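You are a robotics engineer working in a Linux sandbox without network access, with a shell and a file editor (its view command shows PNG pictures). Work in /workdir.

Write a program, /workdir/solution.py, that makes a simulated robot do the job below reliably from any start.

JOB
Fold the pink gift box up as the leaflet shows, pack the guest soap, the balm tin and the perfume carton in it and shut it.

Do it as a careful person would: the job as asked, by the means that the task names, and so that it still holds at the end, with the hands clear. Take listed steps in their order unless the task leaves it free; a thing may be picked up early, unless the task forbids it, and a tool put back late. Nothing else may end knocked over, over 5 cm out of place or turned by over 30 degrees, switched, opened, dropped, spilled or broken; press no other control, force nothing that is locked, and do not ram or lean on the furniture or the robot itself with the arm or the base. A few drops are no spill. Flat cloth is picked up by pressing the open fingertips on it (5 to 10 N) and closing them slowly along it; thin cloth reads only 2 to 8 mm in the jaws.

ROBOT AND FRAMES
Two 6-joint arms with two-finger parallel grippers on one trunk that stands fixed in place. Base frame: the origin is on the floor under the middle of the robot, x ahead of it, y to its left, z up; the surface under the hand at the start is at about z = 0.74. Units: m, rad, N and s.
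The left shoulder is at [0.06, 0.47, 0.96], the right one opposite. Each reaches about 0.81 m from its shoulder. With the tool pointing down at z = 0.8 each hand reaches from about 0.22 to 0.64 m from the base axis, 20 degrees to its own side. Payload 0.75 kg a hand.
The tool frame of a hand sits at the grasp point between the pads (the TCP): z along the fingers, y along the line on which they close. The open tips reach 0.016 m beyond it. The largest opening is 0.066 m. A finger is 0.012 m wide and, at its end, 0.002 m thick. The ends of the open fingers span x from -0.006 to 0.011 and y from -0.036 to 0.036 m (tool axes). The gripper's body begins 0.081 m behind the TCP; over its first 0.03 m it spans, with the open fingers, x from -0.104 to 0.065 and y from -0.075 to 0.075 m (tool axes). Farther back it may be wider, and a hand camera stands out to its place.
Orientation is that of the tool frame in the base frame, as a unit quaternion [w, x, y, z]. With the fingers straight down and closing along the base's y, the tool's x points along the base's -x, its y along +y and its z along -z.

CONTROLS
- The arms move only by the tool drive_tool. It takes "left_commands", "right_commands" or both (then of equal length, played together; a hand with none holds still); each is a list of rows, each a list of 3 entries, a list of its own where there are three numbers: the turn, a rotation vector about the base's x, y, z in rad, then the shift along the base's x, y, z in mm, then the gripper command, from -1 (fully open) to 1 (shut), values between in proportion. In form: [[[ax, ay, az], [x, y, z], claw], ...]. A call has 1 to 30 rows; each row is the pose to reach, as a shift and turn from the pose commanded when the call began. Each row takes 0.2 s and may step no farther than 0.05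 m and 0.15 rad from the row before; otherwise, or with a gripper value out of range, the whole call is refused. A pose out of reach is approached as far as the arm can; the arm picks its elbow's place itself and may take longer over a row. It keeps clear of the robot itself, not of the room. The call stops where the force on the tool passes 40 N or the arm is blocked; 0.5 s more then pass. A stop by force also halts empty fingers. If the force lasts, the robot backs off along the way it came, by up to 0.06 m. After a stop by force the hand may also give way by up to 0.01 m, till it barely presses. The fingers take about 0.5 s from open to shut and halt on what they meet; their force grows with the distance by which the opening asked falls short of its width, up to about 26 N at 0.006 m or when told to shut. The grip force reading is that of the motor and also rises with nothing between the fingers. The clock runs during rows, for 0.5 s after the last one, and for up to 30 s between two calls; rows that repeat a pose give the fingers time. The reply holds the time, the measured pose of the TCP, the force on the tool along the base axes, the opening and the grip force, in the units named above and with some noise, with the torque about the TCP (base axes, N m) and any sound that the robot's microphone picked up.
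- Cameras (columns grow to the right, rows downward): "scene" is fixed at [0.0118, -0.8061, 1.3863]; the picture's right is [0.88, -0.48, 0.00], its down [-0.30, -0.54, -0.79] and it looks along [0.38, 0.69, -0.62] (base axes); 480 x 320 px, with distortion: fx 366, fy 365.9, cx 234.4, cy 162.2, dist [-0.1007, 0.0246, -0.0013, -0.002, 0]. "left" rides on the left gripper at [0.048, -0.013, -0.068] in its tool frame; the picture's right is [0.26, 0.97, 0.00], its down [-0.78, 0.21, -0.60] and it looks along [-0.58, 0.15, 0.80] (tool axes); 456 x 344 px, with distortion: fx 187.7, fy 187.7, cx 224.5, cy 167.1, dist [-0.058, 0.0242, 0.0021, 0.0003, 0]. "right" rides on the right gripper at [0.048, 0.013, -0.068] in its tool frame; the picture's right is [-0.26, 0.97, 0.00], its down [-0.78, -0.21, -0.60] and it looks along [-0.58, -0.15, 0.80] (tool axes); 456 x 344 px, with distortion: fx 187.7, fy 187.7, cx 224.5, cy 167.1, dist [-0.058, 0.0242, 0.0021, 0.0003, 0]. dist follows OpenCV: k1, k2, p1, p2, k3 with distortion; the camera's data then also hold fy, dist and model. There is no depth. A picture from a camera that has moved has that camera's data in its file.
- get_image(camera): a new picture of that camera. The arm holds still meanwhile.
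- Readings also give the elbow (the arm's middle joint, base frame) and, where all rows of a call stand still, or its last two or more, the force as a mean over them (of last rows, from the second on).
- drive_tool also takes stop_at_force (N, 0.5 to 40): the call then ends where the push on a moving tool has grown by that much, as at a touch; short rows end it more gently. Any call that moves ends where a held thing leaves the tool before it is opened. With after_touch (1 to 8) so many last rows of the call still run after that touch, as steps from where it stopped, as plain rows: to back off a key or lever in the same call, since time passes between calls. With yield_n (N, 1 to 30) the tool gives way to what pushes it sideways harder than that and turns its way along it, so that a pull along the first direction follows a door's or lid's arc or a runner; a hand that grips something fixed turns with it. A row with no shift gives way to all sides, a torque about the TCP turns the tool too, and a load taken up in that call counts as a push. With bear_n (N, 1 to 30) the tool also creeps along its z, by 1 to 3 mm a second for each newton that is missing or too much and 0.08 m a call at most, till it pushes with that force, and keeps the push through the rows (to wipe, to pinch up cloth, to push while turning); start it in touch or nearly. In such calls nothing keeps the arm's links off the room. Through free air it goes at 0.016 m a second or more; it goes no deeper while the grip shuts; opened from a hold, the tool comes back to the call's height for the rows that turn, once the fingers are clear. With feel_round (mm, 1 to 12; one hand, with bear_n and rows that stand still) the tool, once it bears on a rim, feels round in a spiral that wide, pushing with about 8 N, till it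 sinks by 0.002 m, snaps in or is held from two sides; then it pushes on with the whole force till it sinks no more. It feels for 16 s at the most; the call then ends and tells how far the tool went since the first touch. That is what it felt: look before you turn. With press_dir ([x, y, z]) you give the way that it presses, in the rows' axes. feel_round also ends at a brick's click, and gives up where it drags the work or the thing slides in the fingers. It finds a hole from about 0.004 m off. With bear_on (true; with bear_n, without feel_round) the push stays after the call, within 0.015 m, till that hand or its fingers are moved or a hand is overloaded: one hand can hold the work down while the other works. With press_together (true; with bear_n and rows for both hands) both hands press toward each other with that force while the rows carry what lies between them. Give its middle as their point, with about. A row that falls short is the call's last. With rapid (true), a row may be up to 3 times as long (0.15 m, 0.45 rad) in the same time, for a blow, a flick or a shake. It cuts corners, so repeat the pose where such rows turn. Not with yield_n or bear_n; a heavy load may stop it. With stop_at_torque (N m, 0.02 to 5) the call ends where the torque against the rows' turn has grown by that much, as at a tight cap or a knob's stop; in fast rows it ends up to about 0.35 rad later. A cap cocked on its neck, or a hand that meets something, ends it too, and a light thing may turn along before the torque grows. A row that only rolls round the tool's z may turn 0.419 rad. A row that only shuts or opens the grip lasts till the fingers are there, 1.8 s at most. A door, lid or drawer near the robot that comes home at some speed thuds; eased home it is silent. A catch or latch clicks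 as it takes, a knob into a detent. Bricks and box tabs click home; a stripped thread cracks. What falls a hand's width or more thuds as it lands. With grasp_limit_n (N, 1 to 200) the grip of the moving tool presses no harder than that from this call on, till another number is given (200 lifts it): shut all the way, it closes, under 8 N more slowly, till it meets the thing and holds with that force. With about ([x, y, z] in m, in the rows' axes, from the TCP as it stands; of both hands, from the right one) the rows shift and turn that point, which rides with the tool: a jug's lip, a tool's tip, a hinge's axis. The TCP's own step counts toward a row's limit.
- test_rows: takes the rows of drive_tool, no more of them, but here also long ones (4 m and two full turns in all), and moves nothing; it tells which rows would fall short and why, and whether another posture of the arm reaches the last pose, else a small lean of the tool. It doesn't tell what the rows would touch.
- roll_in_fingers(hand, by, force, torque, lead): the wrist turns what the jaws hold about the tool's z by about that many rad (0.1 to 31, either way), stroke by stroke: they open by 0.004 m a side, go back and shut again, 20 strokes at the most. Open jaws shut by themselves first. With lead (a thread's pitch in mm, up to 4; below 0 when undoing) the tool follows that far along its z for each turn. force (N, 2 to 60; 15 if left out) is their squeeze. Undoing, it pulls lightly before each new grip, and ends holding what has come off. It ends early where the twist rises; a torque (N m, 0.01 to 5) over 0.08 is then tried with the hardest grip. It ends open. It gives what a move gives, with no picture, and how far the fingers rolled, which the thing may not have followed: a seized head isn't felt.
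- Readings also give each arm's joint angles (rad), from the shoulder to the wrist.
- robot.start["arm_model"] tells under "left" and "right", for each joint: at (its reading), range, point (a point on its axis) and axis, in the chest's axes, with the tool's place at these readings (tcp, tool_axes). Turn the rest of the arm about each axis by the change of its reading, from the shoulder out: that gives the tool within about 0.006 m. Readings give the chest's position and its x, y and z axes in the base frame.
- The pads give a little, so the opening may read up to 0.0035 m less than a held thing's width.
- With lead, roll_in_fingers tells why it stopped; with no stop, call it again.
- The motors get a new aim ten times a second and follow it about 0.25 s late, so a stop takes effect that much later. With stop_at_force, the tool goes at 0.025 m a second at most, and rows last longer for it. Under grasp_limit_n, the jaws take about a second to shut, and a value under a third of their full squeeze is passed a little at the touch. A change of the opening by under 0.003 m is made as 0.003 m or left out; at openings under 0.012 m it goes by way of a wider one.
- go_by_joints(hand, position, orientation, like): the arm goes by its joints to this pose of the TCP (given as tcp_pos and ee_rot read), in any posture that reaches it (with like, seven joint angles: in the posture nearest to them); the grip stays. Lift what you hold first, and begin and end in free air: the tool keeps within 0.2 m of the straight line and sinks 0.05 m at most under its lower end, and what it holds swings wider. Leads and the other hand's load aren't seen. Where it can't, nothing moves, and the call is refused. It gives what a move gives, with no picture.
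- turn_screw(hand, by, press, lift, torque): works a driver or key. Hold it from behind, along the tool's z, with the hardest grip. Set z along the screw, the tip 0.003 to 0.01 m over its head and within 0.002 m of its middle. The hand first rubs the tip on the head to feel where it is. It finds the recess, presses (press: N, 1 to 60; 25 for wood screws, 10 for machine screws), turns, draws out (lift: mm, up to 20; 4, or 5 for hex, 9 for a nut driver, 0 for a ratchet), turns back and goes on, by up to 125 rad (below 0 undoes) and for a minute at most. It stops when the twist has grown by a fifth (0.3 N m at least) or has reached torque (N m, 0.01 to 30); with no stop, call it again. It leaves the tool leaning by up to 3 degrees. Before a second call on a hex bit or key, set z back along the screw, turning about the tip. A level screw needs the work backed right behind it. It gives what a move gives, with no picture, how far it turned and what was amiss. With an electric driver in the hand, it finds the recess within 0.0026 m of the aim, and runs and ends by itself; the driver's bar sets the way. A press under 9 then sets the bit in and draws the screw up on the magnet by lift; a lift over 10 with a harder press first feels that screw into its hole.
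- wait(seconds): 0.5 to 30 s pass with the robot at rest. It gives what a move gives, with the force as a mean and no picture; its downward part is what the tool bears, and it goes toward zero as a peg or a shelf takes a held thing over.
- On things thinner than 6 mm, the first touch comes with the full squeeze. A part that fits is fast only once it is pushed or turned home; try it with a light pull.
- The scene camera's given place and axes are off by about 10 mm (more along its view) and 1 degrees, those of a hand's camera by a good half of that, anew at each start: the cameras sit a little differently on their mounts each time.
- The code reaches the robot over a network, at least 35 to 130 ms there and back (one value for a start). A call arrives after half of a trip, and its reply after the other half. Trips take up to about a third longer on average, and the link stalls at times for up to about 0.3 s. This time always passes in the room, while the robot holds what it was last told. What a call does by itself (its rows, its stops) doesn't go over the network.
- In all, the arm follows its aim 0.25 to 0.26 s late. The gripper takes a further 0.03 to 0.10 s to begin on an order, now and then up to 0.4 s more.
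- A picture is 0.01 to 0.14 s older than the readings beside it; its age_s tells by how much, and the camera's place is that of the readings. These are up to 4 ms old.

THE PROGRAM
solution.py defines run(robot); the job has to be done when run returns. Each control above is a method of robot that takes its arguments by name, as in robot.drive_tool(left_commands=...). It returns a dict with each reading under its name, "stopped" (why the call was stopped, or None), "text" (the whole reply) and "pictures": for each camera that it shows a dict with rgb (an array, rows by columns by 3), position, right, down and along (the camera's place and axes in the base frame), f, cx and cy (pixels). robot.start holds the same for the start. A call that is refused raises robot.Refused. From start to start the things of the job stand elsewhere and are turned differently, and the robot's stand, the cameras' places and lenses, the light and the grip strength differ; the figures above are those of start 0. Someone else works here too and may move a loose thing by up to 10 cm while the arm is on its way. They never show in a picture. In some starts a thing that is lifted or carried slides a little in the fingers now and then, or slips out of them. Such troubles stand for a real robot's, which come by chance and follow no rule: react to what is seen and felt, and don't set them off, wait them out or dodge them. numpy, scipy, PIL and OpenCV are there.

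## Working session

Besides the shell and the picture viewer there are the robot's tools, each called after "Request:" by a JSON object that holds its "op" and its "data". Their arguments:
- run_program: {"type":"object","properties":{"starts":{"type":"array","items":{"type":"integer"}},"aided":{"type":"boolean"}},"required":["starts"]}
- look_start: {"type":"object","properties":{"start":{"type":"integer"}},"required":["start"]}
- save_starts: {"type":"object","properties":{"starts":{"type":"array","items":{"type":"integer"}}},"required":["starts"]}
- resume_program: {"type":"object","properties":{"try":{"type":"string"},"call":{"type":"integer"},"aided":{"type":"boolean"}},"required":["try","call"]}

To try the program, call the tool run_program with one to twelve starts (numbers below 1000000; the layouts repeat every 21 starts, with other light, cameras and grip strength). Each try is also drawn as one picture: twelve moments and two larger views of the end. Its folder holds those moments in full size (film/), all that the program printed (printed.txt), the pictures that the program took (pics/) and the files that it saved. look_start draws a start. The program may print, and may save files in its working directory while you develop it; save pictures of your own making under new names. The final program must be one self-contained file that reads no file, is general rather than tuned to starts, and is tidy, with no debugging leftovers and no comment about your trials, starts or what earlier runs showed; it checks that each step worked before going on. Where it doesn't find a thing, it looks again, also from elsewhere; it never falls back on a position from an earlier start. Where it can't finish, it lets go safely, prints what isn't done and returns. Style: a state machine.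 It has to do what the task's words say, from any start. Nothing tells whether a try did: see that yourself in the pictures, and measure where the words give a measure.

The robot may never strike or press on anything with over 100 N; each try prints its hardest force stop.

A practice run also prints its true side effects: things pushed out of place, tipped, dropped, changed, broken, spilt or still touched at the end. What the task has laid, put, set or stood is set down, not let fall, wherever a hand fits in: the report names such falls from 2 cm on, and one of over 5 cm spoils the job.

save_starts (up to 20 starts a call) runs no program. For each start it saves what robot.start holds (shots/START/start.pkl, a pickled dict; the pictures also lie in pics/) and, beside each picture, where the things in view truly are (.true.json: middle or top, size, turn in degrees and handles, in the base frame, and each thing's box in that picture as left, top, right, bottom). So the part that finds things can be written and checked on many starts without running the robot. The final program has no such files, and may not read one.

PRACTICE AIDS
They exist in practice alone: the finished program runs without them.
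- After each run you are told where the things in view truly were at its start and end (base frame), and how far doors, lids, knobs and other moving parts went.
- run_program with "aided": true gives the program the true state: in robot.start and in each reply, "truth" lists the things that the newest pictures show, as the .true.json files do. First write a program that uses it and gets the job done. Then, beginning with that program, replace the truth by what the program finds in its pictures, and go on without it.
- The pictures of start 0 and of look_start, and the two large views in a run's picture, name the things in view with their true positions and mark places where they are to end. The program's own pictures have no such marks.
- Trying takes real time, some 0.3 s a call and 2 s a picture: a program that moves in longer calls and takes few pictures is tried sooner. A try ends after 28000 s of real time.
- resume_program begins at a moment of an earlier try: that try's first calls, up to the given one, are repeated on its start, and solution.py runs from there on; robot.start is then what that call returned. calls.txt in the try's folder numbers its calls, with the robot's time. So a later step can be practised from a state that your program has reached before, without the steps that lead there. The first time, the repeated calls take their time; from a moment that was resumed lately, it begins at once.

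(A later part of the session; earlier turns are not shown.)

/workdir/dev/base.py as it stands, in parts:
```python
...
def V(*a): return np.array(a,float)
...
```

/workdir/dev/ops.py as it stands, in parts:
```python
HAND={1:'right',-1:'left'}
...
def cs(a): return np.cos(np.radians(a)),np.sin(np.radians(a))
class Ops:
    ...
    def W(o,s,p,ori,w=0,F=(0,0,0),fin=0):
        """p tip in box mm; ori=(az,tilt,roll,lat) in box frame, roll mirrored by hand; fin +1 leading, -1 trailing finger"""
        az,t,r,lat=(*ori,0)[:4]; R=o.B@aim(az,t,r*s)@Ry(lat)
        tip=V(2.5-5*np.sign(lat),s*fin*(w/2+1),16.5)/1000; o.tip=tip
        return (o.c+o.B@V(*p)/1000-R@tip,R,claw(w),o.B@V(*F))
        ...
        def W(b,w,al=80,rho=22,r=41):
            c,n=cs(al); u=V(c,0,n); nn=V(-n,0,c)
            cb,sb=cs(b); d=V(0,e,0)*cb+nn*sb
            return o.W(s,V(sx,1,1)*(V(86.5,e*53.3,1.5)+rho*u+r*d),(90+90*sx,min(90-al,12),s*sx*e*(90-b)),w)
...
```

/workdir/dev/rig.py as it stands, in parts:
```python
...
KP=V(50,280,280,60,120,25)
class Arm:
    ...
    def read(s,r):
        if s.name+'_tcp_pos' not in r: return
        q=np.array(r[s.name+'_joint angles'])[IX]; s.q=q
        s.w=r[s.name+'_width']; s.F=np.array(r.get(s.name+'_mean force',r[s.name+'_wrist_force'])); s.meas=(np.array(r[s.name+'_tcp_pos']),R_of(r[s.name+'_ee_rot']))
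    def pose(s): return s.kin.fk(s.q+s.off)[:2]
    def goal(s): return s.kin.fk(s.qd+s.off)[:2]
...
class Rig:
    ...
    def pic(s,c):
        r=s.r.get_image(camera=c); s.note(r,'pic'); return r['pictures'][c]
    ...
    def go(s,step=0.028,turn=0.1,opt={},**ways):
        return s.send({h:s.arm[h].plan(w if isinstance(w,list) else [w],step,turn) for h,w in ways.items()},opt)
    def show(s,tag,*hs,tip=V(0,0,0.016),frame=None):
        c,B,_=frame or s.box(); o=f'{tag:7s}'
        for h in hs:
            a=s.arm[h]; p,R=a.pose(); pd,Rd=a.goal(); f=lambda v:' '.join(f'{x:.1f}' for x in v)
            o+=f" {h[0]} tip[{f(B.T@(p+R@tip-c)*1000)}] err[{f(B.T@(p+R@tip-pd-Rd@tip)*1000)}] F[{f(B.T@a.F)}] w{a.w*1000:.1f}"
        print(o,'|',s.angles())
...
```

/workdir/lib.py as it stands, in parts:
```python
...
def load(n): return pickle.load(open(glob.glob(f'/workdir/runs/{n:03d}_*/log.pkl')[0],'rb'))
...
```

```bash
cd /workdir && cat dev/base.py dev/rig.py
```

```text
import numpy as np, cv2, pickle, time
from scipy.spatial.transform import Rotation as Rot
np.set_printoptions(precision=4,suppress=True,linewidth=200)
def R_of(q): return Rot.from_quat([q[1],q[2],q[3],q[0]]).as_matrix()
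def q_of(R):
    q=Rot.from_matrix(R).as_quat(); return [float(q[3]),float(q[0]),float(q[1]),float(q[2])]
def rot(v): return cv2.Rodrigues(np.asarray(v,float))[0]
def rvec(R): return Rot.from_matrix(R).as_rotvec()
def Rx(a): return rot([np.radians(a),0,0])
def Ry(a): return rot([0,np.radians(a),0])
def Rz(a): return rot([0,0,np.radians(a)])
def unit(v): v=np.asarray(v,float); return v/np.linalg.norm(v)
def V(*a): return np.array(a,float)
DOWN=np.diag([-1.,1,-1])
def aim(az,tilt,roll=0):
    """fingers lean by tilt from straight down toward azimuth az; roll 0: jaws level, camera below/behind"""
    return Rz(az)@Ry(-tilt)@DOWN@Rz(roll)
class Kin:
    def __init__(s,m,chest):
        ix=[0,1,3,4,5,6]
        s.at=np.array(m['at'])[ix]; s.lim=np.array(m['range'])[ix]
        s.pt=np.array(m['point'])[ix]+chest; s.ax=np.array([unit(m['axis'][i]) for i in ix])
        s.p0=np.array(m['tcp'])+chest; u,_,vt=np.linalg.svd(np.array(m['tool_axes']).T); s.R0=u@vt
    def fk(s,q):
        R=np.eye(3); t=np.zeros(3); P=[];A=[]
        for i in range(6):
            P.append(R@s.pt[i]+t); A.append(R@s.ax[i])
            Ri=rot(s.ax[i]*(q[i]-s.at[i])); t=t+R@(s.pt[i]-Ri@s.pt[i]); R=R@Ri
        p=R@s.p0+t; P=np.array(P);A=np.array(A)
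        J=np.vstack([np.cross(A,p-P).T,A.T])
        return p,R@s.R0,J,P
    def ik(s,p,R,q):
        q=np.array(q,float)
        for it in range(60):
            pp,RR,J,_=s.fk(q); e=np.r_[p-pp,0.2*rvec(R@RR.T)]
            if np.linalg.norm(e)<1e-5: break
            J=J*np.array([1,1,1,.2,.2,.2])[:,None]
            dq=J.T@np.linalg.solve(J@J.T+1e-5*np.eye(6),e); dq*=min(1,0.4/np.abs(dq).max())
            q=np.clip(q+dq,s.lim[:,0],s.lim[:,1])
        return q,np.linalg.norm(e)
IX=[0,1,3,4,5,6]
LAG=np.array([[-3,-33,-16,-4,-5,-4],[3,-4.5,0,5,4,4]])/1000
KP=V(50,280,280,60,120,25)
class Arm:
    def __init__(s,name,st):
        s.name=name; s.kin=Kin(st['arm_model'][name],V(0,0,0.96)); s.off=np.zeros(6)
        s.read(st); s.cmd=(np.array(st[name+'_tcp_pos']),R_of(st[name+'_ee_rot'])); s.qd=s.q.copy(); s.lag=np.zeros(6); s.qf=np.zeros(6); s.push=np.zeros(3)
        s.g=float(np.clip(1-2*s.w/0.066,-1,1))
    def read(s,r):
        if s.name+'_tcp_pos' not in r: return
        q=np.array(r[s.name+'_joint angles'])[IX]; s.q=q
        s.w=r[s.name+'_width']; s.F=np.array(r.get(s.name+'_mean force',r[s.name+'_wrist_force'])); s.meas=(np.array(r[s.name+'_tcp_pos']),R_of(r[s.name+'_ee_rot']))
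    def pose(s): return s.kin.fk(s.q+s.off)[:2]
    def goal(s): return s.kin.fk(s.qd+s.off)[:2]
    def plan(s,way,step,turn):
        p0,R0=s.goal(); g=s.g; q=s.qd+s.off; out=[]; F0=s.push
        for w in way:
            p=p0 if w[0] is None else np.asarray(w[0],float); R=R0 if w[1] is None else w[1]; g=w[2] if len(w)>2 and w[2] is not None else g; F=np.asarray(w[3],float) if len(w)>3 else np.zeros(3)
            rv=rvec(R@R0.T); n=int(max(np.linalg.norm(p-p0)/step,np.linalg.norm(rv)/turn,np.linalg.norm(F-F0)/4))+1
            for k in range(1,n+1):
                q,e=s.kin.ik(p0+(p-p0)*k/n,rot(rv*k/n)@R0,q)
                if e>2e-3: raise Exception(f'{s.name} unreachable {p} {e} {q}')
                Fk=F0+(F-F0)*k/n; _,Rk,J,_=s.kin.fk(q)
                out.append((q-s.off,g,Fk,J.T@np.r_[Fk,np.cross(Rk[:,2]*0.016,Fk)]/KP))
            p0,R0,F0=p,R,F
        return out
def balls(a,q,g):
    p,R,_,P=a.kin.fk(q+a.off); w=(1-g)*16.5; k=13 if a.name=='right' else -13
    B=np.array([(0,y,-80,28) for y in(-48,-24,0,24,48)]+[(-5,0,-115,38),(0,0,-160,35),(0,0,-200,42),(-88,0,-110,32),(-50,0,-118,15),(50,k,-72,15)]+[(x,s*(w+y),z,r) for s in(1,-1) for x,y,z,r in((5,7,-15,12),(7,10,-42,19))])/1000
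    return np.vstack([B[:,:3]@R.T+p,P[3]]),np.r_[B[:,3],0.04]
class Rig:
    def __init__(s,robot):
        s.r=robot; s.last=robot.start; s.log=[]; s.truth={}
        s.arm={h:Arm(h,robot.start) for h in('left','right')}; s.L=s.arm['left']; s.R=s.arm['right']
        s.note(robot.start,'start')
    def note(s,r,what,**k):
        s.last={**s.last,**r}
        for a in s.arm.values(): a.read(r)
        for x in r:
            if 'sound' in x or 'heard' in x: print('  SOUND',x,r[x])
        for t in r.get('truth') or []: s.truth[t['name'].replace('pink gift box ','')]=t
        s.log.append(dict(what=what,r=r,q={h:a.q.copy() for h,a in s.arm.items()},qd={h:a.qd.copy() for h,a in s.arm.items()},qc={h:a.qd+a.qf+a.lag for h,a in s.arm.items()},w={h:a.w for h,a in s.arm.items()},truth=dict(s.truth),**k))
    def save(s): pickle.dump(s.log,open('log.pkl','wb'))
    def pic(s,c):
        r=s.r.get_image(camera=c); s.note(r,'pic'); return r['pictures'][c]
    def jump(s,h,p,R,like=None):
        a=s.arm[h]; q,e=a.kin.ik(p,R,a.q if like is None else like); assert e<1e-3
        q=q-a.off; p,R=a.kin.fk(q)[:2]
        r=s.r.go_by_joints(hand=h,position=p.tolist(),orientation=q_of(R),like=np.insert(q,2,0).tolist()); a.cmd=(p,R); a.qd=q; a.lag=np.zeros(6); a.qf=np.zeros(6); a.push=np.zeros(3); s.note(r,'jump')
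    def send(s,rows,opt={}):
        n=max(len(v) for v in rows.values())
        for h in rows: rows[h]+=[rows[h][-1]]*(n-len(rows[h]))
        cl=[]
        for i in range(n):
            (A,ra),(B,rb)=[balls(a,*(rows[h][i][:2] if h in rows else (a.qd,a.g))) for h,a in s.arm.items()]
            X=np.vstack([A,B]); r=np.r_[ra,rb]
            cl.append([(np.linalg.norm(A[:,None]-B,axis=2)-ra[:,None]-rb).min(),(np.hypot(np.maximum(X[:,0]-.177,0),np.maximum(X[:,2]-.833,0))-r).min(),(X[:,2]-r)[r>.0125].min()-.74])
        cl=np.min(cl,0)*1000; wr=min(abs(x[0][4]) for v in rows.values() for x in v); dq=max(np.abs(np.diff([s.arm[h].qd]+[x[0] for x in v],axis=0)).max() for h,v in rows.items())
        if cl.min()<12 or dq>.35: print('  CLEAR hand/platform/table',cl.round(),'wrist',round(wr,2),'dq',round(dq,2),[f.name+str(f.lineno) for f in __import__('traceback').extract_stack()[-5:-3]])
        for i in range(0,n,30):
            kw={}
            for h,v in rows.items():
                a=s.arm[h]; p0,R0=a.cmd; kw[h+'_commands']=[]
                for q,g,F,qf in v[i:i+30]:
                    d=q+qf-a.qd-a.qf; a.qf=qf; a.push=F; a.lag=np.where(d>3e-4,LAG[1],np.where(d<-3e-4,LAG[0],a.lag)); a.qd=q; a.g=g
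                    p,R=a.kin.fk(q+qf+a.lag)[:2]; a.cmd=(p,R)
                    kw[h+'_commands'].append([rvec(R@R0.T).tolist(),((p-p0)*1000).tolist(),float(g)])
            r=s.r.drive_tool(**kw,**opt); s.note(r,'go',opt=opt)
            bad=[k for k in r if 'out of reach' in k]
            if r['stopped'] or bad:
                print('  !!',(r['stopped'] or '')[:90],[(k[:5],r[k]) for k in bad])
                for h in s.arm:
                    a=s.arm[h]
                    if r['stopped'] and (h in rows or 'force' in r['stopped']) or any(k.startswith(h) for k in bad): a.cmd=a.meas; a.qd=a.q.copy(); a.lag=np.zeros(6); a.qf=np.zeros(6); a.push=np.zeros(3)
                return False
        return True
    def go(s,step=0.028,turn=0.1,opt={},**ways):
        return s.send({h:s.arm[h].plan(w if isinstance(w,list) else [w],step,turn) for h,w in ways.items()},opt)
    def show(s,tag,*hs,tip=V(0,0,0.016),frame=None):
        c,B,_=frame or s.box(); o=f'{tag:7s}'
        for h in hs:
            a=s.arm[h]; p,R=a.pose(); pd,Rd=a.goal(); f=lambda v:' '.join(f'{x:.1f}' for x in v)
            o+=f" {h[0]} tip[{f(B.T@(p+R@tip-c)*1000)}] err[{f(B.T@(p+R@tip-pd-Rd@tip)*1000)}] F[{f(B.T@a.F)}] w{a.w*1000:.1f}"
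        print(o,'|',s.angles())
    def angles(s):
        ab=lambda n:''.join(w[0] for w in n.split()).upper() if ' ' in n else n
        b=s.truth['pink gift box']
        return f"({b['centre'][0]*1000:.0f},{b['centre'][1]*1000:.0f},{b['centre'][2]*1000-740:.0f}) {b['yaw']:.0f} t{b.get('tilt')} "+' '.join(f"{ab(n)}={t['now']:.0f}" for n,t in sorted(s.truth.items()) if 'now' in t and s.changed(n,round(t['now'])))
    seen={}
    def changed(s,n,v):
        c=s.seen.get(n,0)!=v; s.seen[n]=v; return c
    def box(s):
        b=s.truth['pink gift box']; return V(b['centre'][0],b['centre'][1],0.74),Rz(b['yaw']),b['yaw']
def setup(g,st):
    for h,v in pickle.load(open(f'/workdir/cal{st}.pkl','rb')).items(): g.arm[h].off=v[0]; g.arm[h].mount=v[1:]
    g.jump('left',V(0.25,0.36,1.02),aim(-30,10)); g.jump('right',V(0.25,-0.36,1.02),aim(30,10)); g.pic('scene')
def claw(w): return 1-2*w/66.
def ST(g):
    c=g.truth['pink gift box']['centre']; return {335:4,314:13,358:7}[round(c[0]*1000)]
def resume(robot,name):
    L=pickle.load(open(f'/workdir/runs/{name}/log.pkl','rb')); st=robot.start
    l=[x for x in L if x['r'].get('clock')==st['clock']][-1]; g=Rig.__new__(Rig); g.r=robot; g.last=st; g.log=[L[0]]; g.truth=l['truth']
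    g.arm={h:Arm(h,L[0]['r']) for h in('left','right')}
    for h,a in g.arm.items():
        v=pickle.load(open(f"/workdir/cal{name.split('start')[1]}.pkl",'rb'))[h]; a.off=v[0]; a.mount=v[1:]; a.read(st); a.qd=l['qd'][h]; a.cmd=a.kin.fk(l['qc'][h])[:2]; a.lag=l['qc'][h]-a.qd; a.g=float(np.clip(1-2*a.w/0.066,-1,1))
    return g
```

```bash
cd /workdir && cat dev/ops.py dev/e8.py dev/e9.py dev/main.py
```

```text
HAND={1:'right',-1:'left'}
UP=V(0,0,1)
def cs(a): return np.cos(np.radians(a)),np.sin(np.radians(a))
class Ops:
    def __init__(o,g): o.g=g; o.look(); o.quiet=False
    def look(o): o.c,o.B,o.yaw=o.g.box()
    def W(o,s,p,ori,w=0,F=(0,0,0),fin=0):
        """p tip in box mm; ori=(az,tilt,roll,lat) in box frame, roll mirrored by hand; fin +1 leading, -1 trailing finger"""
        az,t,r,lat=(*ori,0)[:4]; R=o.B@aim(az,t,r*s)@Ry(lat)
        tip=V(2.5-5*np.sign(lat),s*fin*(w/2+1),16.5)/1000; o.tip=tip
        return (o.c+o.B@V(*p)/1000-R@tip,R,claw(w),o.B@V(*F))
    def go(o,s,way,step=0.02,tag=None,**k):
        r=o.g.go(step=step,**{HAND[s]:way},**k)
        if tag and not o.quiet: o.g.show(tag,HAND[s],tip=o.tip,frame=(o.c,o.B,0))
        if not r: raise SystemExit
    def tipat(o,s):
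        p,R=o.g.arm[HAND[s]].pose(); return (o.B.T@(p+R@o.tip-o.c))*1000
    def up(o,s,dz):
        p,R=o.g.arm[HAND[s]].goal(); o.go(s,[(p,R),(p+V(0,0,dz/1000),R)])
    def away(o,s):
        p,R=o.g.arm[HAND[s]].goal(); o.go(s,[(p,R),(V(p[0],p[1],max(p[2],0.84)),R),(V(0.33,-s*0.25,0.87),aim(90*s,15,90*s))],0.03); o.look()
    def hold(o,s,p,az,tilt=30,f=25):
        ori=(az,tilt,90); W=lambda z,f=0:o.W(s,(*p,z),ori,F=(0,0,-f))
        o.go(s,W(75)); o.go(s,[W(4),W(4,f)],0.012)
    def drag(o,c,yaw):
        o.look(); c0=o.c.copy(); y0=o.yaw; way={}
        for s in(1,-1):
            R=aim(75*s,25,90*s); P=lambda t:c0+(c-c0)*t+Rz(y0+(yaw-y0)*t)@V(s*0.075,0,0.004)-R@V(0,0,0.016)
            o.g.go(**{HAND[s]:(P(0)+V(0,0,0.03),R,1)})
            way[HAND[s]]=[(P(0),R,1),(P(0),R,1,V(0,0,-7))]+[(P(t),R,1,V(0,0,-7)+4.5*unit(P(t)-P(t-0.01))) for t in np.linspace(0,1,11)]+[(P(1),R,1,V(0,0,-7)),(P(1),R,1),(P(1)+V(0,0,0.05),R,1)]
        o.g.go(step=0.01,**way); o.g.show('drag'); o.look()
    def prise(o,s,h,az,depth,lat=0,stages=((6,22),(14,26)),S=8,N=20):
        d=V(*cs(az),0)
        for k,(inset,lift) in enumerate(stages):
            w=min(depth+inset+8,66); A=lambda z,t,w,n=0:o.W(s,V(*h,z)+inset*d,(az,t,90,lat),w,(0,0,-n),1)
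            shut=lambda x:(x[0],x[1],1,x[3]); t0=np.degrees(2.8/(depth+inset))
            o.go(s,[A(70,t0,w),A(20,t0,w)][k>0:]); o.go(s,[A(3,t0,w),A(3,t0,w,N)],0.008)
            x=shut(A(3,t0,depth+inset-1,N)); o.go(s,[x]*4,0.002,'shut',opt=dict(grasp_limit_n=S))
            w1=max(o.g.arm[HAND[s]].w*1000,depth)
            o.go(s,[shut(A(3,t,w1,N)) for t in np.linspace(t0,t0-lift,8)],0.01,'lift')
            o.go(s,[shut(A(3,t0-5,w1,N))]); w=min(66,w1+7); o.go(s,[A(3,t0-5,w,N)]*3+[A(3,t0-5,w),A(25,t0,w)],opt=dict(grasp_limit_n=200)); o.look()
        o.g.show('prised'); o.go(s,[A(70,t0,w),o.W(s,V(*h,70)-(depth+10)*d,(az,42,90),60,fin=-1)])
    def rim(o,s,h,az,depth,am,w=60,te=25):
        d=-V(*cs(az),0); W=lambda r,z,fr=0,fz=0,t=42:o.W(s,V(*h,z)+r*d,(az,t,90),w,fr*d+fz*UP,-1)
        def arc(a,f):
            c,n=cs(a); r=depth*0.7; return W(r*c+2*n,1.5+r*n-2*c,-f*n,f*c,np.interp(a,[0,50,110],[42,42,te]))
        o.go(s,[W(depth+6,15)]); o.go(s,[W(depth+4,0),W(depth+4,0,0,-2),W(depth-10,0,-3,-1)],0.005,'push')
        way=[arc(a,1.5+a/60) for a in np.linspace(20,am,12)]
        o.go(s,way,0.008,'to%d'%am)
        o.go(s,[x[:3] for x in way[::-1]][:-2]+[W(depth+10,70)],0.015); o.g.show('off')
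    def ear(o,s,sx,e,al,bm):
        def W(b,w,al=80,rho=22,r=41):
            c,n=cs(al); u=V(c,0,n); nn=V(-n,0,c)
            cb,sb=cs(b); d=V(0,e,0)*cb+nn*sb
            return o.W(s,V(sx,1,1)*(V(86.5,e*53.3,1.5)+rho*u+r*d),(90+90*sx,min(90-al,12),s*sx*e*(90-b)),w)
        o.go(s,[W(0,30,al,65),W(0,30,al)]); o.go(s,[W(0,0,al)]*3+[W(0,0)],tag='pinch',opt=dict(grasp_limit_n=20))
        o.go(s,[W(b,0) for b in np.linspace(0,bm,10)],0.012,'ear%d'%bm)
        br=0.57*(bm-15)
        o.go(s,[W(b,0) for b in np.linspace(bm,br,5)])
        o.go(s,[W(br,24)]*3+[W(br,24,rho=70)],opt=dict(grasp_limit_n=200)); o.g.show('off'); o.look()
    def carry(o,s,sx,al,c,yaw):
        cc,n=cs(al); W=lambda rho,w,dz=0:o.W(s,V(sx*(86.5+rho*cc),20,1.5+rho*n+dz),(90+90*sx,6,90),w)
        o.go(s,[W(70,30),W(22,30)]); o.go(s,[W(22,0)]*3,tag='pinch'); way=[]; c0=o.c;y0=o.yaw
        for t in np.linspace(0,1,12): o.c=c0+(c-c0)*t; o.B=Rz(y0+(yaw-y0)*t); way.append(W(22,0,3))
        o.go(s,way+[W(22,0)],tag='carry'); o.go(s,[W(22,30)]*3+[W(70,30)]); o.g.show('carried'); o.look()
    def chain(o,th,s3=28):
        y,z=-56.5,1.5; a=0
        for t,l in zip(th,(41.3,6.7,s3)): a+=t; c,n=cs(a); y-=l*c; z+=l*n
        return V(0,y,z),V(0,n,c)
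    def curl(o,s):
        W=lambda p,F=(0,0,0):o.W(s,p,(90,42,90),60,F,-1); e=-142.5
        o.go(s,[W((0,e-6,15))]); o.go(s,[W((0,e-4,0)),W((0,e-4,0),(0,0,-2)),W((0,e+12,0),(0,3,-1))],0.005,'push')
        def at(th,f): p,n=o.chain(th,24); return W(p-2.5*n,f*n)
        o.go(s,[at((8,5,13),.5),at((30,15,15),1),at((42,25,22),1.5)],0.008,'c1')
        o.go(s,[at((45,45,42),3)],0.008,'c2'); o.go(s,[at((32,62,58),4)],0.008,'c3'); o.go(s,[at((15,88,84),5)],0.008,'c4')
        o.go(s,[at((28,58,55),0),at((25,30,30),0),W((0,-125,30))],0.015,'off')
    def roll(o,s):
        def push(a,f): c,n=cs(a); N=V(0,n,c); return o.W(s,V(0,-56.5-21*c,1.5+21*n)-2.5*N,(90,52,90),64,f*N,-1)
        o.go(s,[o.W(s,(0,-112,3),(90,52,90),64,fin=-1),push(20,1),push(40,3),push(60,4)],0.008,'p60')
        o.go(s,[push(75,5),push(88,6)],0.008,'p88')
        for ph in (-30,-10,10,30,50,70,90):
            c,n=cs(ph); A=V(0,-59,22); B=V(0,-52+22*c+2.5*n,43-22*n+2.5*c); d=B-A
            o.go(s,[o.W(s,A,(90,max(np.degrees(np.arctan2(d[2],d[1])),0),90),np.linalg.norm(d)-3,(0,5,-3),-1)]*2,0.005,'f%d'%ph)
        o.go(s,[o.W(s,(0,-53,21),(90,0,90),0,(0,5,0))]*3,tag='pinch')
        o.go(s,[o.W(s,(0,-53,21),(90,0,90),45)]*3+[o.W(s,(0,-53,90),(90,0,90),45)],tag='open')
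def main(g,robot):
    setup(g,ST(g)); o=Ops(g); o.drag(V(0.342,0,0.74),-84); o.quiet=True
    if type(robot).__name__=='Fake': robot.put(0.335,0,-90)
    for s in (1,-1):
        o.away(-s); az=90+90*s
        o.prise(s,(86.5*s,0),az,41.3); o.hold(-s,(-38*s,0),az+180,36); o.rim(s,(86.5*s,0),az,41.3,140 if s>0 else 150)
        al=g.truth[HAND[s]+' side']['now']
        if al<50: return
        o.ear(s,s,-1,al,150); o.ear(s,s,1,al,160)
    o.away(1); o.quiet=False; o.carry(-1,-1,al,V(0.38,-0.04,0.74),0)
    if type(robot).__name__=='Fake': robot.put(0.38,-0.04,0)
    o.away(-1); o.prise(1,(0,-104.5),90,38); o.hold(-1,(0,40),-90,40); o.curl(1); o.roll(1)
    g.pic('right'); g.pic('left')
FROM='022_start7'
def main(g,robot):
    o=Ops(g)
    o.go(1,o.W(1,(0,-160,20),(90,42,90),50,fin=-1))
    o.hold(-1,(0,-68),-90,40); o.rim(1,(0,-97.8),90,44.7,50,w=50,te=42); o.rim(1,(0,-97.8),90,44.7,125,w=0,te=42); o.up(-1,70); o.look()
    o.hold(-1,(0,40),-90,40); o.roll(1)
    g.pic('right'); g.pic('left')
def run(robot):
    g=resume(robot,FROM) if 'FROM' in globals() and type(robot).__name__!='Fake' else Rig(robot)
    if 'FROM' in globals() and type(robot).__name__=='Fake': setup(g,7); robot.put(0.376,-0.035,0); g.pic('scene'); o=Ops(g); o.away(1); o.away(-1)
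    try: main(g,robot)
    finally: g.save()
```

```bash
cd /workdir && ls view pics runs/023_start7 runs/023_start7/film shots/7 shots/7/pics && cat dev/vis.py lib.py mont.py dry.py && tail -30 runs/023_start7/printed.txt
```

```text
pics:

runs/023_start7:
calls.txt
film
film.png
log.pkl
pics
printed.txt
solution.py

runs/023_start7/film:
00_0s.png
01_23s.png
02_40s.png
03_57s.png
04_84s.png
05_103s.png
06_131s.png
07_159s.png
08_190s.png
09_224s.png
10_265s.png
11_299s.png

shots/7:
pics
start.pkl

shots/7/pics:
000_left.json
000_left.png
000_left.true.json
000_right.json
000_right.png
000_right.true.json
000_scene.json
000_scene.png
000_scene.true.json

view:
a.png
b.png
c.png
class Cam:
    def __init__(s,d):
        s.rgb=d['rgb']; s.p=np.array(d['position'],float)
        u,_,vt=np.linalg.svd(np.array([d['right'],d['down'],d['along']],float).T); s.R=u@vt
        s.f=V(d['f'],d.get('fy',d['f'])); s.c=V(d['cx'],d['cy']); s.k=np.array(d.get('dist',np.zeros(5)),float)
        s.h,s.w=s.rgb.shape[:2]
    def pix(s,Xc):
        z=np.maximum(Xc[...,2],1e-4); x=Xc[...,0]/z; y=Xc[...,1]/z; r2=np.minimum(x*x+y*y,4.)
        k1,k2,p1,p2,k3=s.k; m=1+r2*(k1+r2*(k2+r2*k3))
        return np.stack([x*m+2*p1*x*y+p2*(r2+2*x*x),y*m+p1*(r2+2*y*y)+2*p2*x*y],-1)*s.f+s.c
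    def proj(s,X): return s.pix((np.asarray(X,float)-s.p)@s.R)
    def ray(s,uv):
        K=np.array([[s.f[0],0,s.c[0]],[0,s.f[1],s.c[1]],[0,0,1]])
        n=cv2.undistortPointsIter(np.asarray(uv,float).reshape(-1,1,2),K,s.k,None,None,(3,30,1e-9)).reshape(-1,2)
        return np.c_[n,np.ones(len(n))]@s.R.T
    def hit(s,uv,z):
        d=s.ray(uv); return s.p+d*((z-s.p[2])/d[:,2])[:,None]
for f in ('base','vis'): exec(open(f'/workdir/dev/{f}.py').read())
from mont import mont
import glob, json
def load(n): return pickle.load(open(glob.glob(f'/workdir/runs/{n:03d}_*/log.pkl')[0],'rb'))
def rect(cam,c,B,z=0.7426,res=3,ext=(-140,140,-160,250)):
    xs=np.arange(ext[0],ext[1],1/res); ys=np.arange(ext[3],ext[2],-1/res)
    X,Y=np.meshgrid(xs,ys); P=np.stack([X/1000,Y/1000,0*X],-1)@B.T+V(c[0],c[1],z)
    uv=cam.proj(P).astype(np.float32)
    return cv2.remap(cam.rgb[...,::-1].copy(),uv[...,0],uv[...,1],cv2.INTER_CUBIC)
import sys, cv2, numpy as np
def mont(files, out, cols=3, scale=1.0, label=True):
    ims=[]
    for f in files:
        im=cv2.imread(f) if isinstance(f,str) else f
        if scale!=1: im=cv2.resize(im,None,fx=scale,fy=scale,interpolation=cv2.INTER_CUBIC if scale>1 else cv2.INTER_AREA)
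        if label and isinstance(f,str):
            cv2.putText(im,f[-28:],(3,12),cv2.FONT_HERSHEY_SIMPLEX,0.4,(0,255,255),1)
        ims.append(im)
    h=max(i.shape[0] for i in ims); w=max(i.shape[1] for i in ims)
    rows=(len(ims)+cols-1)//cols
    M=np.zeros((rows*h,cols*w,3),np.uint8)
    for k,i in enumerate(ims):
        r,c=divmod(k,cols); M[r*h:r*h+i.shape[0],c*w:c*w+i.shape[1]]=i
    cv2.imwrite(out,M)
if __name__=='__main__':
    mont(sys.argv[4:],sys.argv[1],int(sys.argv[2]),float(sys.argv[3]))
import pickle,runpy,sys,copy,os,numpy as np
S=runpy.run_path('/workdir/solution.py'); globals().update({k:v for k,v in S.items() if k[0]!='_'})
class Fake:
    def __init__(s):
        import json,glob
        s.start=pickle.load(open('/workdir/shots/7/start.pkl','rb')); s.T=json.load(open(glob.glob('/workdir/shots/7/pics/*scene.true.json')[0]))['things']; s.start['truth']=s.T
        for t in s.T:
            if t['name'].endswith(' side'): t['now']=70
        s.k={h:Kin(s.start['arm_model'][h],V(0,0,.96)) for h in('left','right')}; s.r=dict(s.start); s.r['stopped']=None; s.r['text']=''
    def put(s,x,y,yaw): b=[t for t in s.T if t['name']=='pink gift box'][0]; b['centre']=[x,y,.741]; b['yaw']=yaw
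    def to(s,h,p,R,q=None):
        q,e=s.k[h].ik(p,R,np.array(q or s.r[h+'_joint angles'])[IX]); s.r[h+'_joint angles']=np.insert(q,2,0).tolist(); s.r[h+'_tcp_pos']=p; s.r[h+'_ee_rot']=q_of(R)
    def go_by_joints(s,hand,position,orientation,like): s.to(hand,np.array(position),R_of(orientation),like); return dict(s.r)
    def drive_tool(s,**k):
        for h in s.k:
            p,R=np.array(s.r[h+'_tcp_pos']),R_of(s.r[h+'_ee_rot'])
            for a,b,g in k.get(h+'_commands',[]): s.to(h,p+np.array(b)/1000,rot(a)@R); s.r[h+'_width']=(1-g)*.033
        return dict(s.r)
    def get_image(s,camera): return dict(s.r)
    def wait(s,seconds): return dict(s.r)
os.chdir('/tmp'); run(Fake())
push    r tip[6.8 -138.0 1.2] err[6.8 -5.5 1.2] F[-4.4 -10.9 9.0] w50.3 | (375,-34,2) 0 t0 IW=4 LBE=82 LFE=77 LS=72 RBE=82 RFE=77 RS=70 WT=8
to50    r tip[5.8 -123.1 23.2] err[5.8 -3.7 -1.0] F[2.3 -3.5 -8.9] w50.5 | (375,-34,2) 0 t0 IW=12 WT=34
off     | (375,-33,2) 0 t0 IW=-0 WT=12
push    r tip[5.4 -141.0 0.9] err[5.4 -8.5 0.9] F[-10.5 -19.5 15.3] w0.0 | (375,-33,2) 0 t0 
to125   r tip[1.7 -80.7 28.8] err[1.7 0.8 0.6] F[-2.5 -5.9 5.4] w0.0 | (375,-33,2) 0 t0 IW=10 WT=118
off     | (375,-33,2) 0 t0 IW=2 WT=59
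p60     r tip[6.4 -74.6 15.9] err[6.4 -5.4 -2.5] F[2.6 -4.2 -9.5] w65.5 | (376,-33,2) 1 t1 BW=1 FW=38 IW=1
p88     r tip[5.5 -64.3 20.0] err[5.5 -4.5 -2.4] F[-1.6 -12.3 1.4] w65.3 | (376,-33,1) 1 t0 FW=69 LFE=81 LS=71 RFE=81 RS=68
f-30    r tip[5.9 -70.7 14.8] err[5.9 -11.7 -7.2] F[1.5 -11.5 4.0] w45.2 | (376,-32,1) 1 t0 FW=39 IW=6 LFE=82 RFE=83 RS=70 WT=97
f-10    r tip[6.0 -67.8 17.7] err[6.0 -8.8 -4.3] F[0.3 -11.0 -4.7] w44.5 | (376,-32,1) 1 t0 FW=46 IW=7 LFE=99 LS=72 RFE=100 WT=100
f10     r tip[5.8 -63.7 20.2] err[5.8 -4.7 -1.8] F[3.2 -7.2 -6.5] w44.2 | (376,-32,1) 1 t0 FW=55 LFE=111 LS=75 RFE=113 RS=73 WT=99
f30     r tip[5.6 -58.5 21.7] err[5.6 0.5 -0.3] F[-1.9 -8.7 1.5] w44.2 | (376,-32,1) 1 t0 FW=64 LFE=127 LS=80 RFE=129 RS=80 WT=100
f50     r tip[4.9 -54.8 23.8] err[4.9 4.2 1.8] F[0.9 -5.1 1.1] w43.5 | (376,-32,2) 1 t1 FW=69 LFE=136 LS=85 RFE=138 RS=85
f70     r tip[4.5 -52.2 25.0] err[4.5 6.8 3.0] F[1.4 -5.7 0.2] w43.0 | (376,-32,4) 0 t2 BW=2 FW=71 IW=9 LFE=139 LS=87 RFE=141 RS=87 WT=98
f90     r tip[3.8 -49.3 25.2] err[3.8 9.7 3.2] F[2.5 -4.1 0.6] w42.8 | (376,-33,4) 0 t3 BW=3 RFE=142
pinch   r tip[3.8 -45.3 25.3] err[3.8 7.7 4.3] F[-0.1 -6.1 0.4] w42.8 | (376,-33,4) 0 t3 LS=88
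open    r tip[3.8 -55.2 88.7] err[3.8 -2.2 -1.3] F[1.5 1.5 -4.7] w45.0 | (376,-32,1) 0 t0 BW=0 FW=37 IW=0 LFE=78 LS=72 RFE=80 RS=70 WT=59
```

View /workdir/start0/pics/000_scene.png

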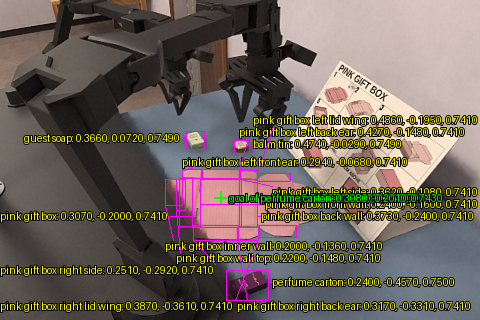

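View /workdir/runs/023_start7/film.png

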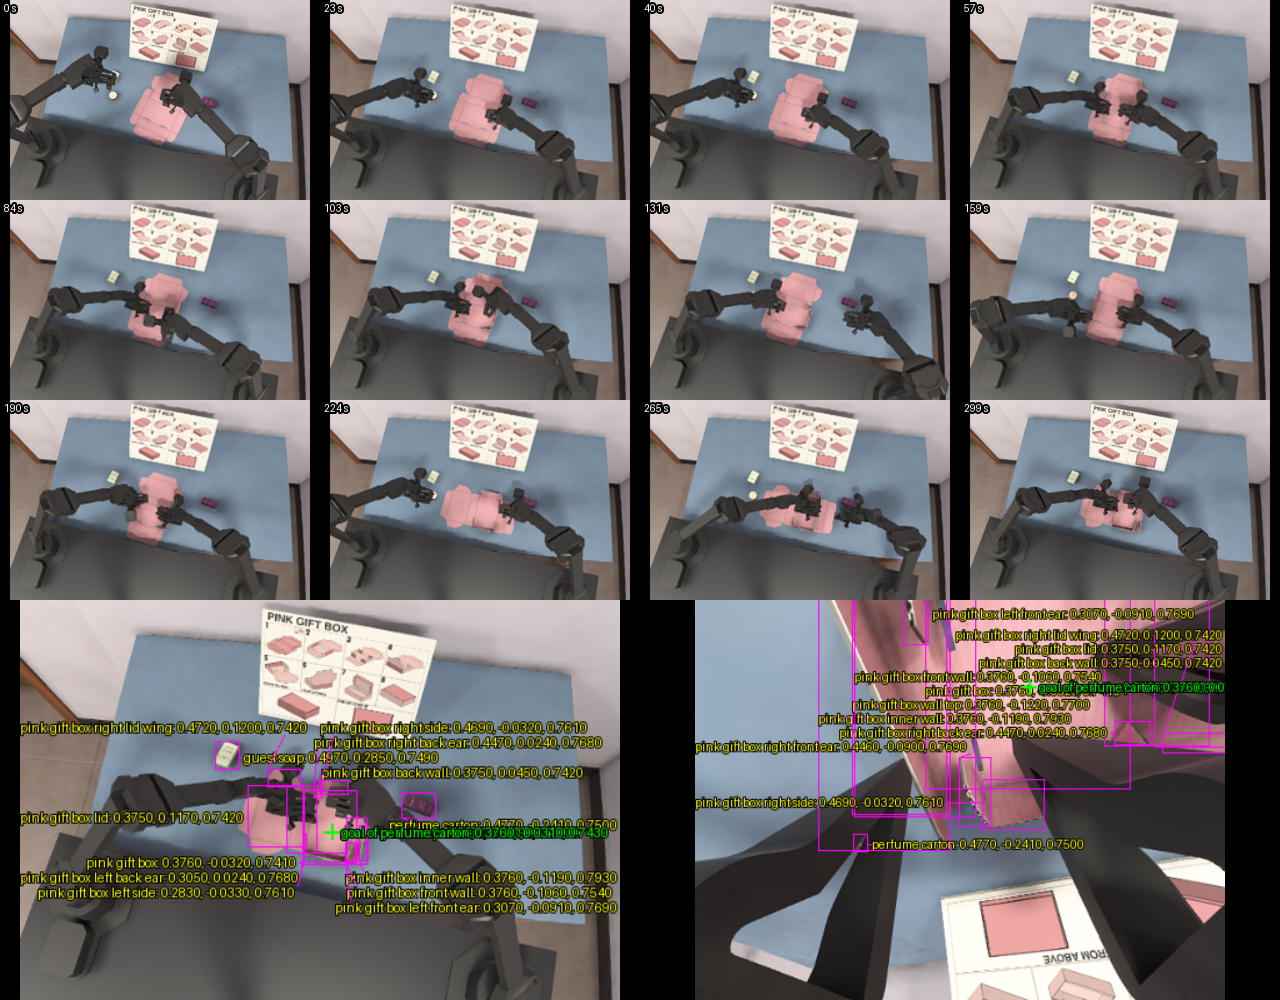

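```bash
cd /workdir && python3 -c "
import json
T=json.load(open('shots/7/pics/000_scene.true.json'))
for t in T['things']: print(t)
print([k for k in T])
"; ls runs/023_start7/pics; tail -5 runs/023_start7/calls.txt | cut -c1-200
```

```text
{'name': 'pink gift box', 'centre': [0.358, -0.003, 0.741], 'size': [0.173, 0.113, 0.003], 'yaw': -103.0, 'tilt': 0, 'foot_top_z': [0.74, 0.743], 'box': [207, 157, 271, 209]}
{'name': 'guest soap', 'centre': [0.497, 0.285, 0.749], 'size': [0.042, 0.066, 0.019], 'yaw': 79.0, 'tilt': 0, 'foot_top_z': [0.74, 0.759], 'box': [160, 113, 175, 132]}
{'name': 'pink gift box inside', 'top': [0.36, -0.003, 0.743], 'size': [0.146, 0.076], 'yaw': -103.0}
{'name': 'balm tin', 'centre': [0.397, 0.256, 0.749], 'size': [0.044, 0.044, 0.019], 'yaw': 164.0, 'tilt': 0, 'foot_top_z': [0.74, 0.759], 'box': [157, 146, 172, 160]}
{'name': 'perfume carton', 'centre': [0.477, -0.241, 0.75], 'size': [0.034, 0.078, 0.02], 'yaw': -8.0, 'tilt': 0, 'foot_top_z': [0.74, 0.76], 'box': [307, 154, 332, 174]}
{'name': 'pink gift box right side', 'centre': [0.335, -0.108, 0.741], 'moves': 'turns', 'axis': [-0.98, 0.22, 0.0], 'pivot': [0.34, -0.087, 0.741], 'now': 0.0, 'shut_open': [90.0, 0.0], 'box': [256, 180, 282, 215]}
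{'name': 'pink gift box right back ear', 'centre': [0.41, -0.124, 0.741], 'handles': [[0.427, -0.124, 0.741]], 'moves': 'turns', 'axis': [-0.22, -0.98, 0.0], 'pivot': [0.387, -0.12, 0.741], 'now': 0.0, 'shut_open': [90.0, 0.0], 'box': [272, 173, 282, 185]}
{'name': 'pink gift box right front ear', 'centre': [0.258, -0.09, 0.741], 'handles': [[0.24, -0.082, 0.741]], 'moves': 'turns', 'axis': [0.22, 0.98, 0.0], 'pivot': [0.283, -0.096, 0.741], 'now': -0.0, 'shut_open': [90.0, 0.0], 'box': [250, 209, 268, 229]}
{'name': 'pink gift box back wall', 'centre': [0.434, -0.02, 0.741], 'moves': 'turns', 'axis': [-0.22, -0.98, 0.0], 'pivot': [0.414, -0.015, 0.741], 'now': -0.0, 'shut_open': [90.0, 0.0], 'box': [223, 146, 275, 179]}
{'name': 'pink gift box front wall', 'centre': [0.283, 0.014, 0.741], 'moves': 'turns', 'axis': [0.22, 0.98, 0.0], 'pivot': [0.303, 0.009, 0.741], 'now': -0.0, 'shut_open': [90.0, 0.0], 'box': [201, 187, 256, 222]}
{'name': 'pink gift box wall top', 'centre': [0.26, 0.019, 0.741], 'moves': 'turns', 'axis': [0.22, 0.98, 0.0], 'pivot': [0.263, 0.018, 0.741], 'now': -0.0, 'shut_open': [90.0, 0.0], 'box': [201, 198, 249, 223]}
{'name': 'pink gift box right lid wing', 'centre': [0.485, -0.13, 0.741], 'handles': [[0.492, -0.142, 0.741]], 'moves': 'turns', 'axis': [-0.98, 0.22, 0.0], 'pivot': [0.486, -0.115, 0.741], 'now': 0.0, 'shut_open': [90.0, 0.0]}
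{'name': 'pink gift box inner wall', 'centre': [0.237, 0.024, 0.741], 'handles': [[0.225, 0.027, 0.741]], 'moves': 'turns', 'axis': [0.22, 0.98, 0.0], 'pivot': [0.256, 0.02, 0.741], 'now': 0.0, 'shut_open': [90.0, 0.0], 'box': [197, 200, 248, 234]}
{'name': 'pink gift box lid', 'centre': [0.504, -0.035, 0.741], 'moves': 'turns', 'axis': [-0.22, -0.98, 0.0], 'pivot': [0.454, -0.024, 0.741], 'now': -0.0, 'shut_open': [90.0, 0.0], 'box': [230, 120, 272, 157]}
{'name': 'pink gift box left side', 'centre': [0.382, 0.102, 0.741], 'moves': 'turns', 'axis': [0.98, -0.22, 0.0], 'pivot': [0.377, 0.081, 0.741], 'now': 0.0, 'shut_open': [90.0, 0.0], 'box': [197, 152, 223, 186]}
{'name': 'pink gift box left back ear', 'centre': [0.456, 0.085, 0.741], 'handles': [[0.471, 0.073, 0.741]], 'moves': 'turns', 'axis': [-0.22, -0.98, 0.0], 'pivot': [0.434, 0.091, 0.741], 'now': 0.0, 'shut_open': [90.0, 0.0], 'box': [212, 141, 228, 157]}
['time_s', 'things']
149_right.json
149_right.png
150_left.json
150_left.png
112 295.3 s drive_tool
113 296.4 s drive_tool
114 298.6 s drive_tool
115 298.7 s get_image
116 298.7 s get_image
```

```bash
cd /workdir && sed -n 88,118p runs/023_start7/calls.txt | tr '\n' ';' && python3 - <<'E'
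import re
s=open('dev/rig.py').read()
s=s.replace("s.qf=np.zeros(6); s.push=np.zeros(3)\n        s.g=","s.qf=np.zeros(6); s.push=np.zeros(3); s.qi=np.zeros(6)\n        s.g=")
s=s.replace("out.append((q-s.off,g,Fk,J.T@np.r_[Fk,np.cross(Rk[:,2]*0.016,Fk)]/KP))","""if len(w)<4 or not F.any(): s.qi=s.qi*(n-k)/(n-k+1)
                out.append((q-s.off,g,Fk,s.qi+J.T@np.r_[Fk,np.cross(Rk[:,2]*0.016,Fk)]/KP))""")
open('dev/rig.py','w').write(s)
s=open('dev/ops.py').read()
s=s[:s.index('    def chain')]+'''    def settle(o,s,w,n=2,tol=1.5,gain=0.8,tag=None):
        a=o.g.arm[HAND[s]]
        for k in range(n):
            if np.linalg.norm(a.pose()[0]-a.goal()[0])<tol/1000: break
            a.qi=a.qi+gain*(a.qd-a.q); o.go(s,[w])
        if tag and not o.quiet: o.g.show(tag,HAND[s],tip=o.tip,frame=(o.c,o.B,0))
    def roll(o,s,r=30):
        def push(a,f): c,n=cs(a); N=V(0,n,c); return o.W(s,V(0,-56.5-r*c,1.5+r*n)-2.5*N,(90,np.interp(a,[20,80],[50,64]),90),64,f*N,-1)
        o.go(s,[o.W(s,(0,-112,2),(90,50,90),64,fin=-1),o.W(s,(0,-96,1),(90,50,90),64,(0,2,0),fin=-1),push(20,3),push(40,4),push(60,4.5)],0.008,'p60')
        o.go(s,[push(75,5),push(88,5.5)],0.008,'p88'); o.settle(s,push(88,5.5),tag='set')
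        for ph,za,cl,F in ((-30,31,8,(0,5.5,0)),(-20,31,0,(0,3,-4)),(0,28,0,(0,2,-5)),(20,24,0,(0,2,-6)),(40,21,0,(0,3,-5)),(60,20,0,(0,3,-3)),(80,19,0,(0,3,-1))):
            c,n=cs(ph); c1,n1=cs(min(ph,0)); A=V(0,-59,za); B=V(0,-56.5+6.7*c1+24*c+(2+cl)*n,42.8-6.7*n1-24*n+(2+cl)*c); d=B-A
            w=o.W(s,A,(90,max(np.degrees(np.arctan2(d[2],d[1])),0),90),np.linalg.norm(d)-2,F,-1)
            o.go(s,[w]*2,0.005); o.settle(s,w,1,tag='f%d'%ph)
        o.go(s,[o.W(s,(0,-53,19),(90,0,90),0,(0,3,0))]*3,tag='pinch')
        o.go(s,[o.W(s,(0,-53,19),(90,0,90),45)]*3+[o.W(s,(0,-53,90),(90,0,90),45)],tag='open')
'''
open('dev/ops.py','w').write(s)
open('dev/e9.py','w').write('''FROM='023_start7'
def main(g,robot):
    o=Ops(g); o.roll(1)
    g.pic('right'); g.pic('left')
''')
E
./mk.sh dev/base.py dev/rig.py dev/ops.py dev/e9.py dev/main.py; python3 dry.py | grep -v '|'
python3 - <<'E'
exec(open('/workdir/lib.py').read())
L=load(23)
for l in L[1:16]: print(l['r'].get('clock'),l['what'],np.round(l['r'].get('left_tcp_pos',0),3),np.round(l['r'].get('right_tcp_pos',0),3))
print(L[-4]['r']['text'])
E
```

```text
88 242.6 s drive_tool;89 245.2 s drive_tool;90 246.4 s drive_tool;91 250.7 s drive_tool;92 253.9 s drive_tool;93 254.9 s drive_tool;94 257.0 s drive_tool;95 260.2 s drive_tool;96 263.8 s drive_tool;97 265.1 s drive_tool;98 267.3 s drive_tool;99 270.5 s drive_tool;100 273.9 s drive_tool;101 276.6 s drive_tool;102 278.4 s drive_tool;103 281.6 s drive_tool;104 285.6 s drive_tool;105 286.6 s drive_tool;106 288.5 s drive_tool;107 289.7 s drive_tool;108 290.8 s drive_tool;109 292.0 s drive_tool;110 293.2 s drive_tool;111 294.3 s drive_tool;112 295.3 s drive_tool;113 296.4 s drive_tool;114 298.6 s drive_tool;115 298.7 s get_image;116 298.7 s get_image;246.4 go [0.328 0.247 0.874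] [ 0.372 -0.187  0.784]
250.7 go [ 0.372 -0.095  0.828] [ 0.371 -0.188  0.783]
253.9 go [ 0.372 -0.094  0.756] [ 0.371 -0.188  0.783]
254.9 go [ 0.372 -0.094  0.756] [ 0.374 -0.174  0.779]
257.0 go [ 0.372 -0.094  0.756] [ 0.378 -0.163  0.766]
260.2 go [ 0.372 -0.094  0.756] [ 0.377 -0.149  0.788]
263.8 go [ 0.372 -0.094  0.756] [ 0.374 -0.179  0.835]
265.1 go [ 0.372 -0.094  0.756] [ 0.374 -0.193  0.763]
267.3 go [ 0.372 -0.094  0.756] [ 0.376 -0.186  0.748]
270.5 go [ 0.372 -0.094  0.756] [ 0.373 -0.125  0.776]
273.9 go [ 0.372 -0.094  0.756] [ 0.374 -0.197  0.818]
276.6 go [ 0.372 -0.095  0.823] [ 0.373 -0.197  0.818]
278.4 go [0.377 0.015 0.827] [ 0.373 -0.197  0.818]
281.6 go [0.376 0.017 0.755] [ 0.373 -0.197  0.818]
285.6 go [0.376 0.019 0.755] [ 0.377 -0.101  0.786]
clock: 296.4
left_tcp_pos: [0.3762, 0.0187, 0.7556]
left_ee_rot: [0.012, 0.01, 0.943, -0.333]
left_wrist_force: [-1.5, 2.4, 32.2]
left_mean force: [-2.19, 2.53, 32.5]
left_torque: [-0.3, 0.1, -0.06]
left_width: 0.0
left_finger_force: 18.7
left_joint angles: [0.806, 0.77, 0.0, 1.642, 1.183, 0.475, -0.234]
left_elbow: [0.2339, 0.289, 1.1339]
right_tcp_pos: [0.3817, -0.0753, 0.7807]
right_ee_rot: [0.026, -0.047, 0.999, 0.009]
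right_wrist_force: [0.0, -6.3, 0.6]
right_mean force: [-0.13, -6.13, 0.38]
right_torque: [0.6, -0.22, 0.04]
right_width: 0.0428
right_finger_force: 18.7
right_joint angles: [0.897, 0.742, 0.0, 1.395, -0.031, 0.96, 0.82]
right_elbow: [0.214, -0.2769, 1.1409]
right joints allow a turn about the tool's z of: [2.094, -3.84]
chest position: [-0.0003, -0.0001, 0.96]
chest axes: [[1.0, 0.0, 0.0003], [0.0, 1.0, 0.0], [-0.0003, 0.0, 1.0]]
```

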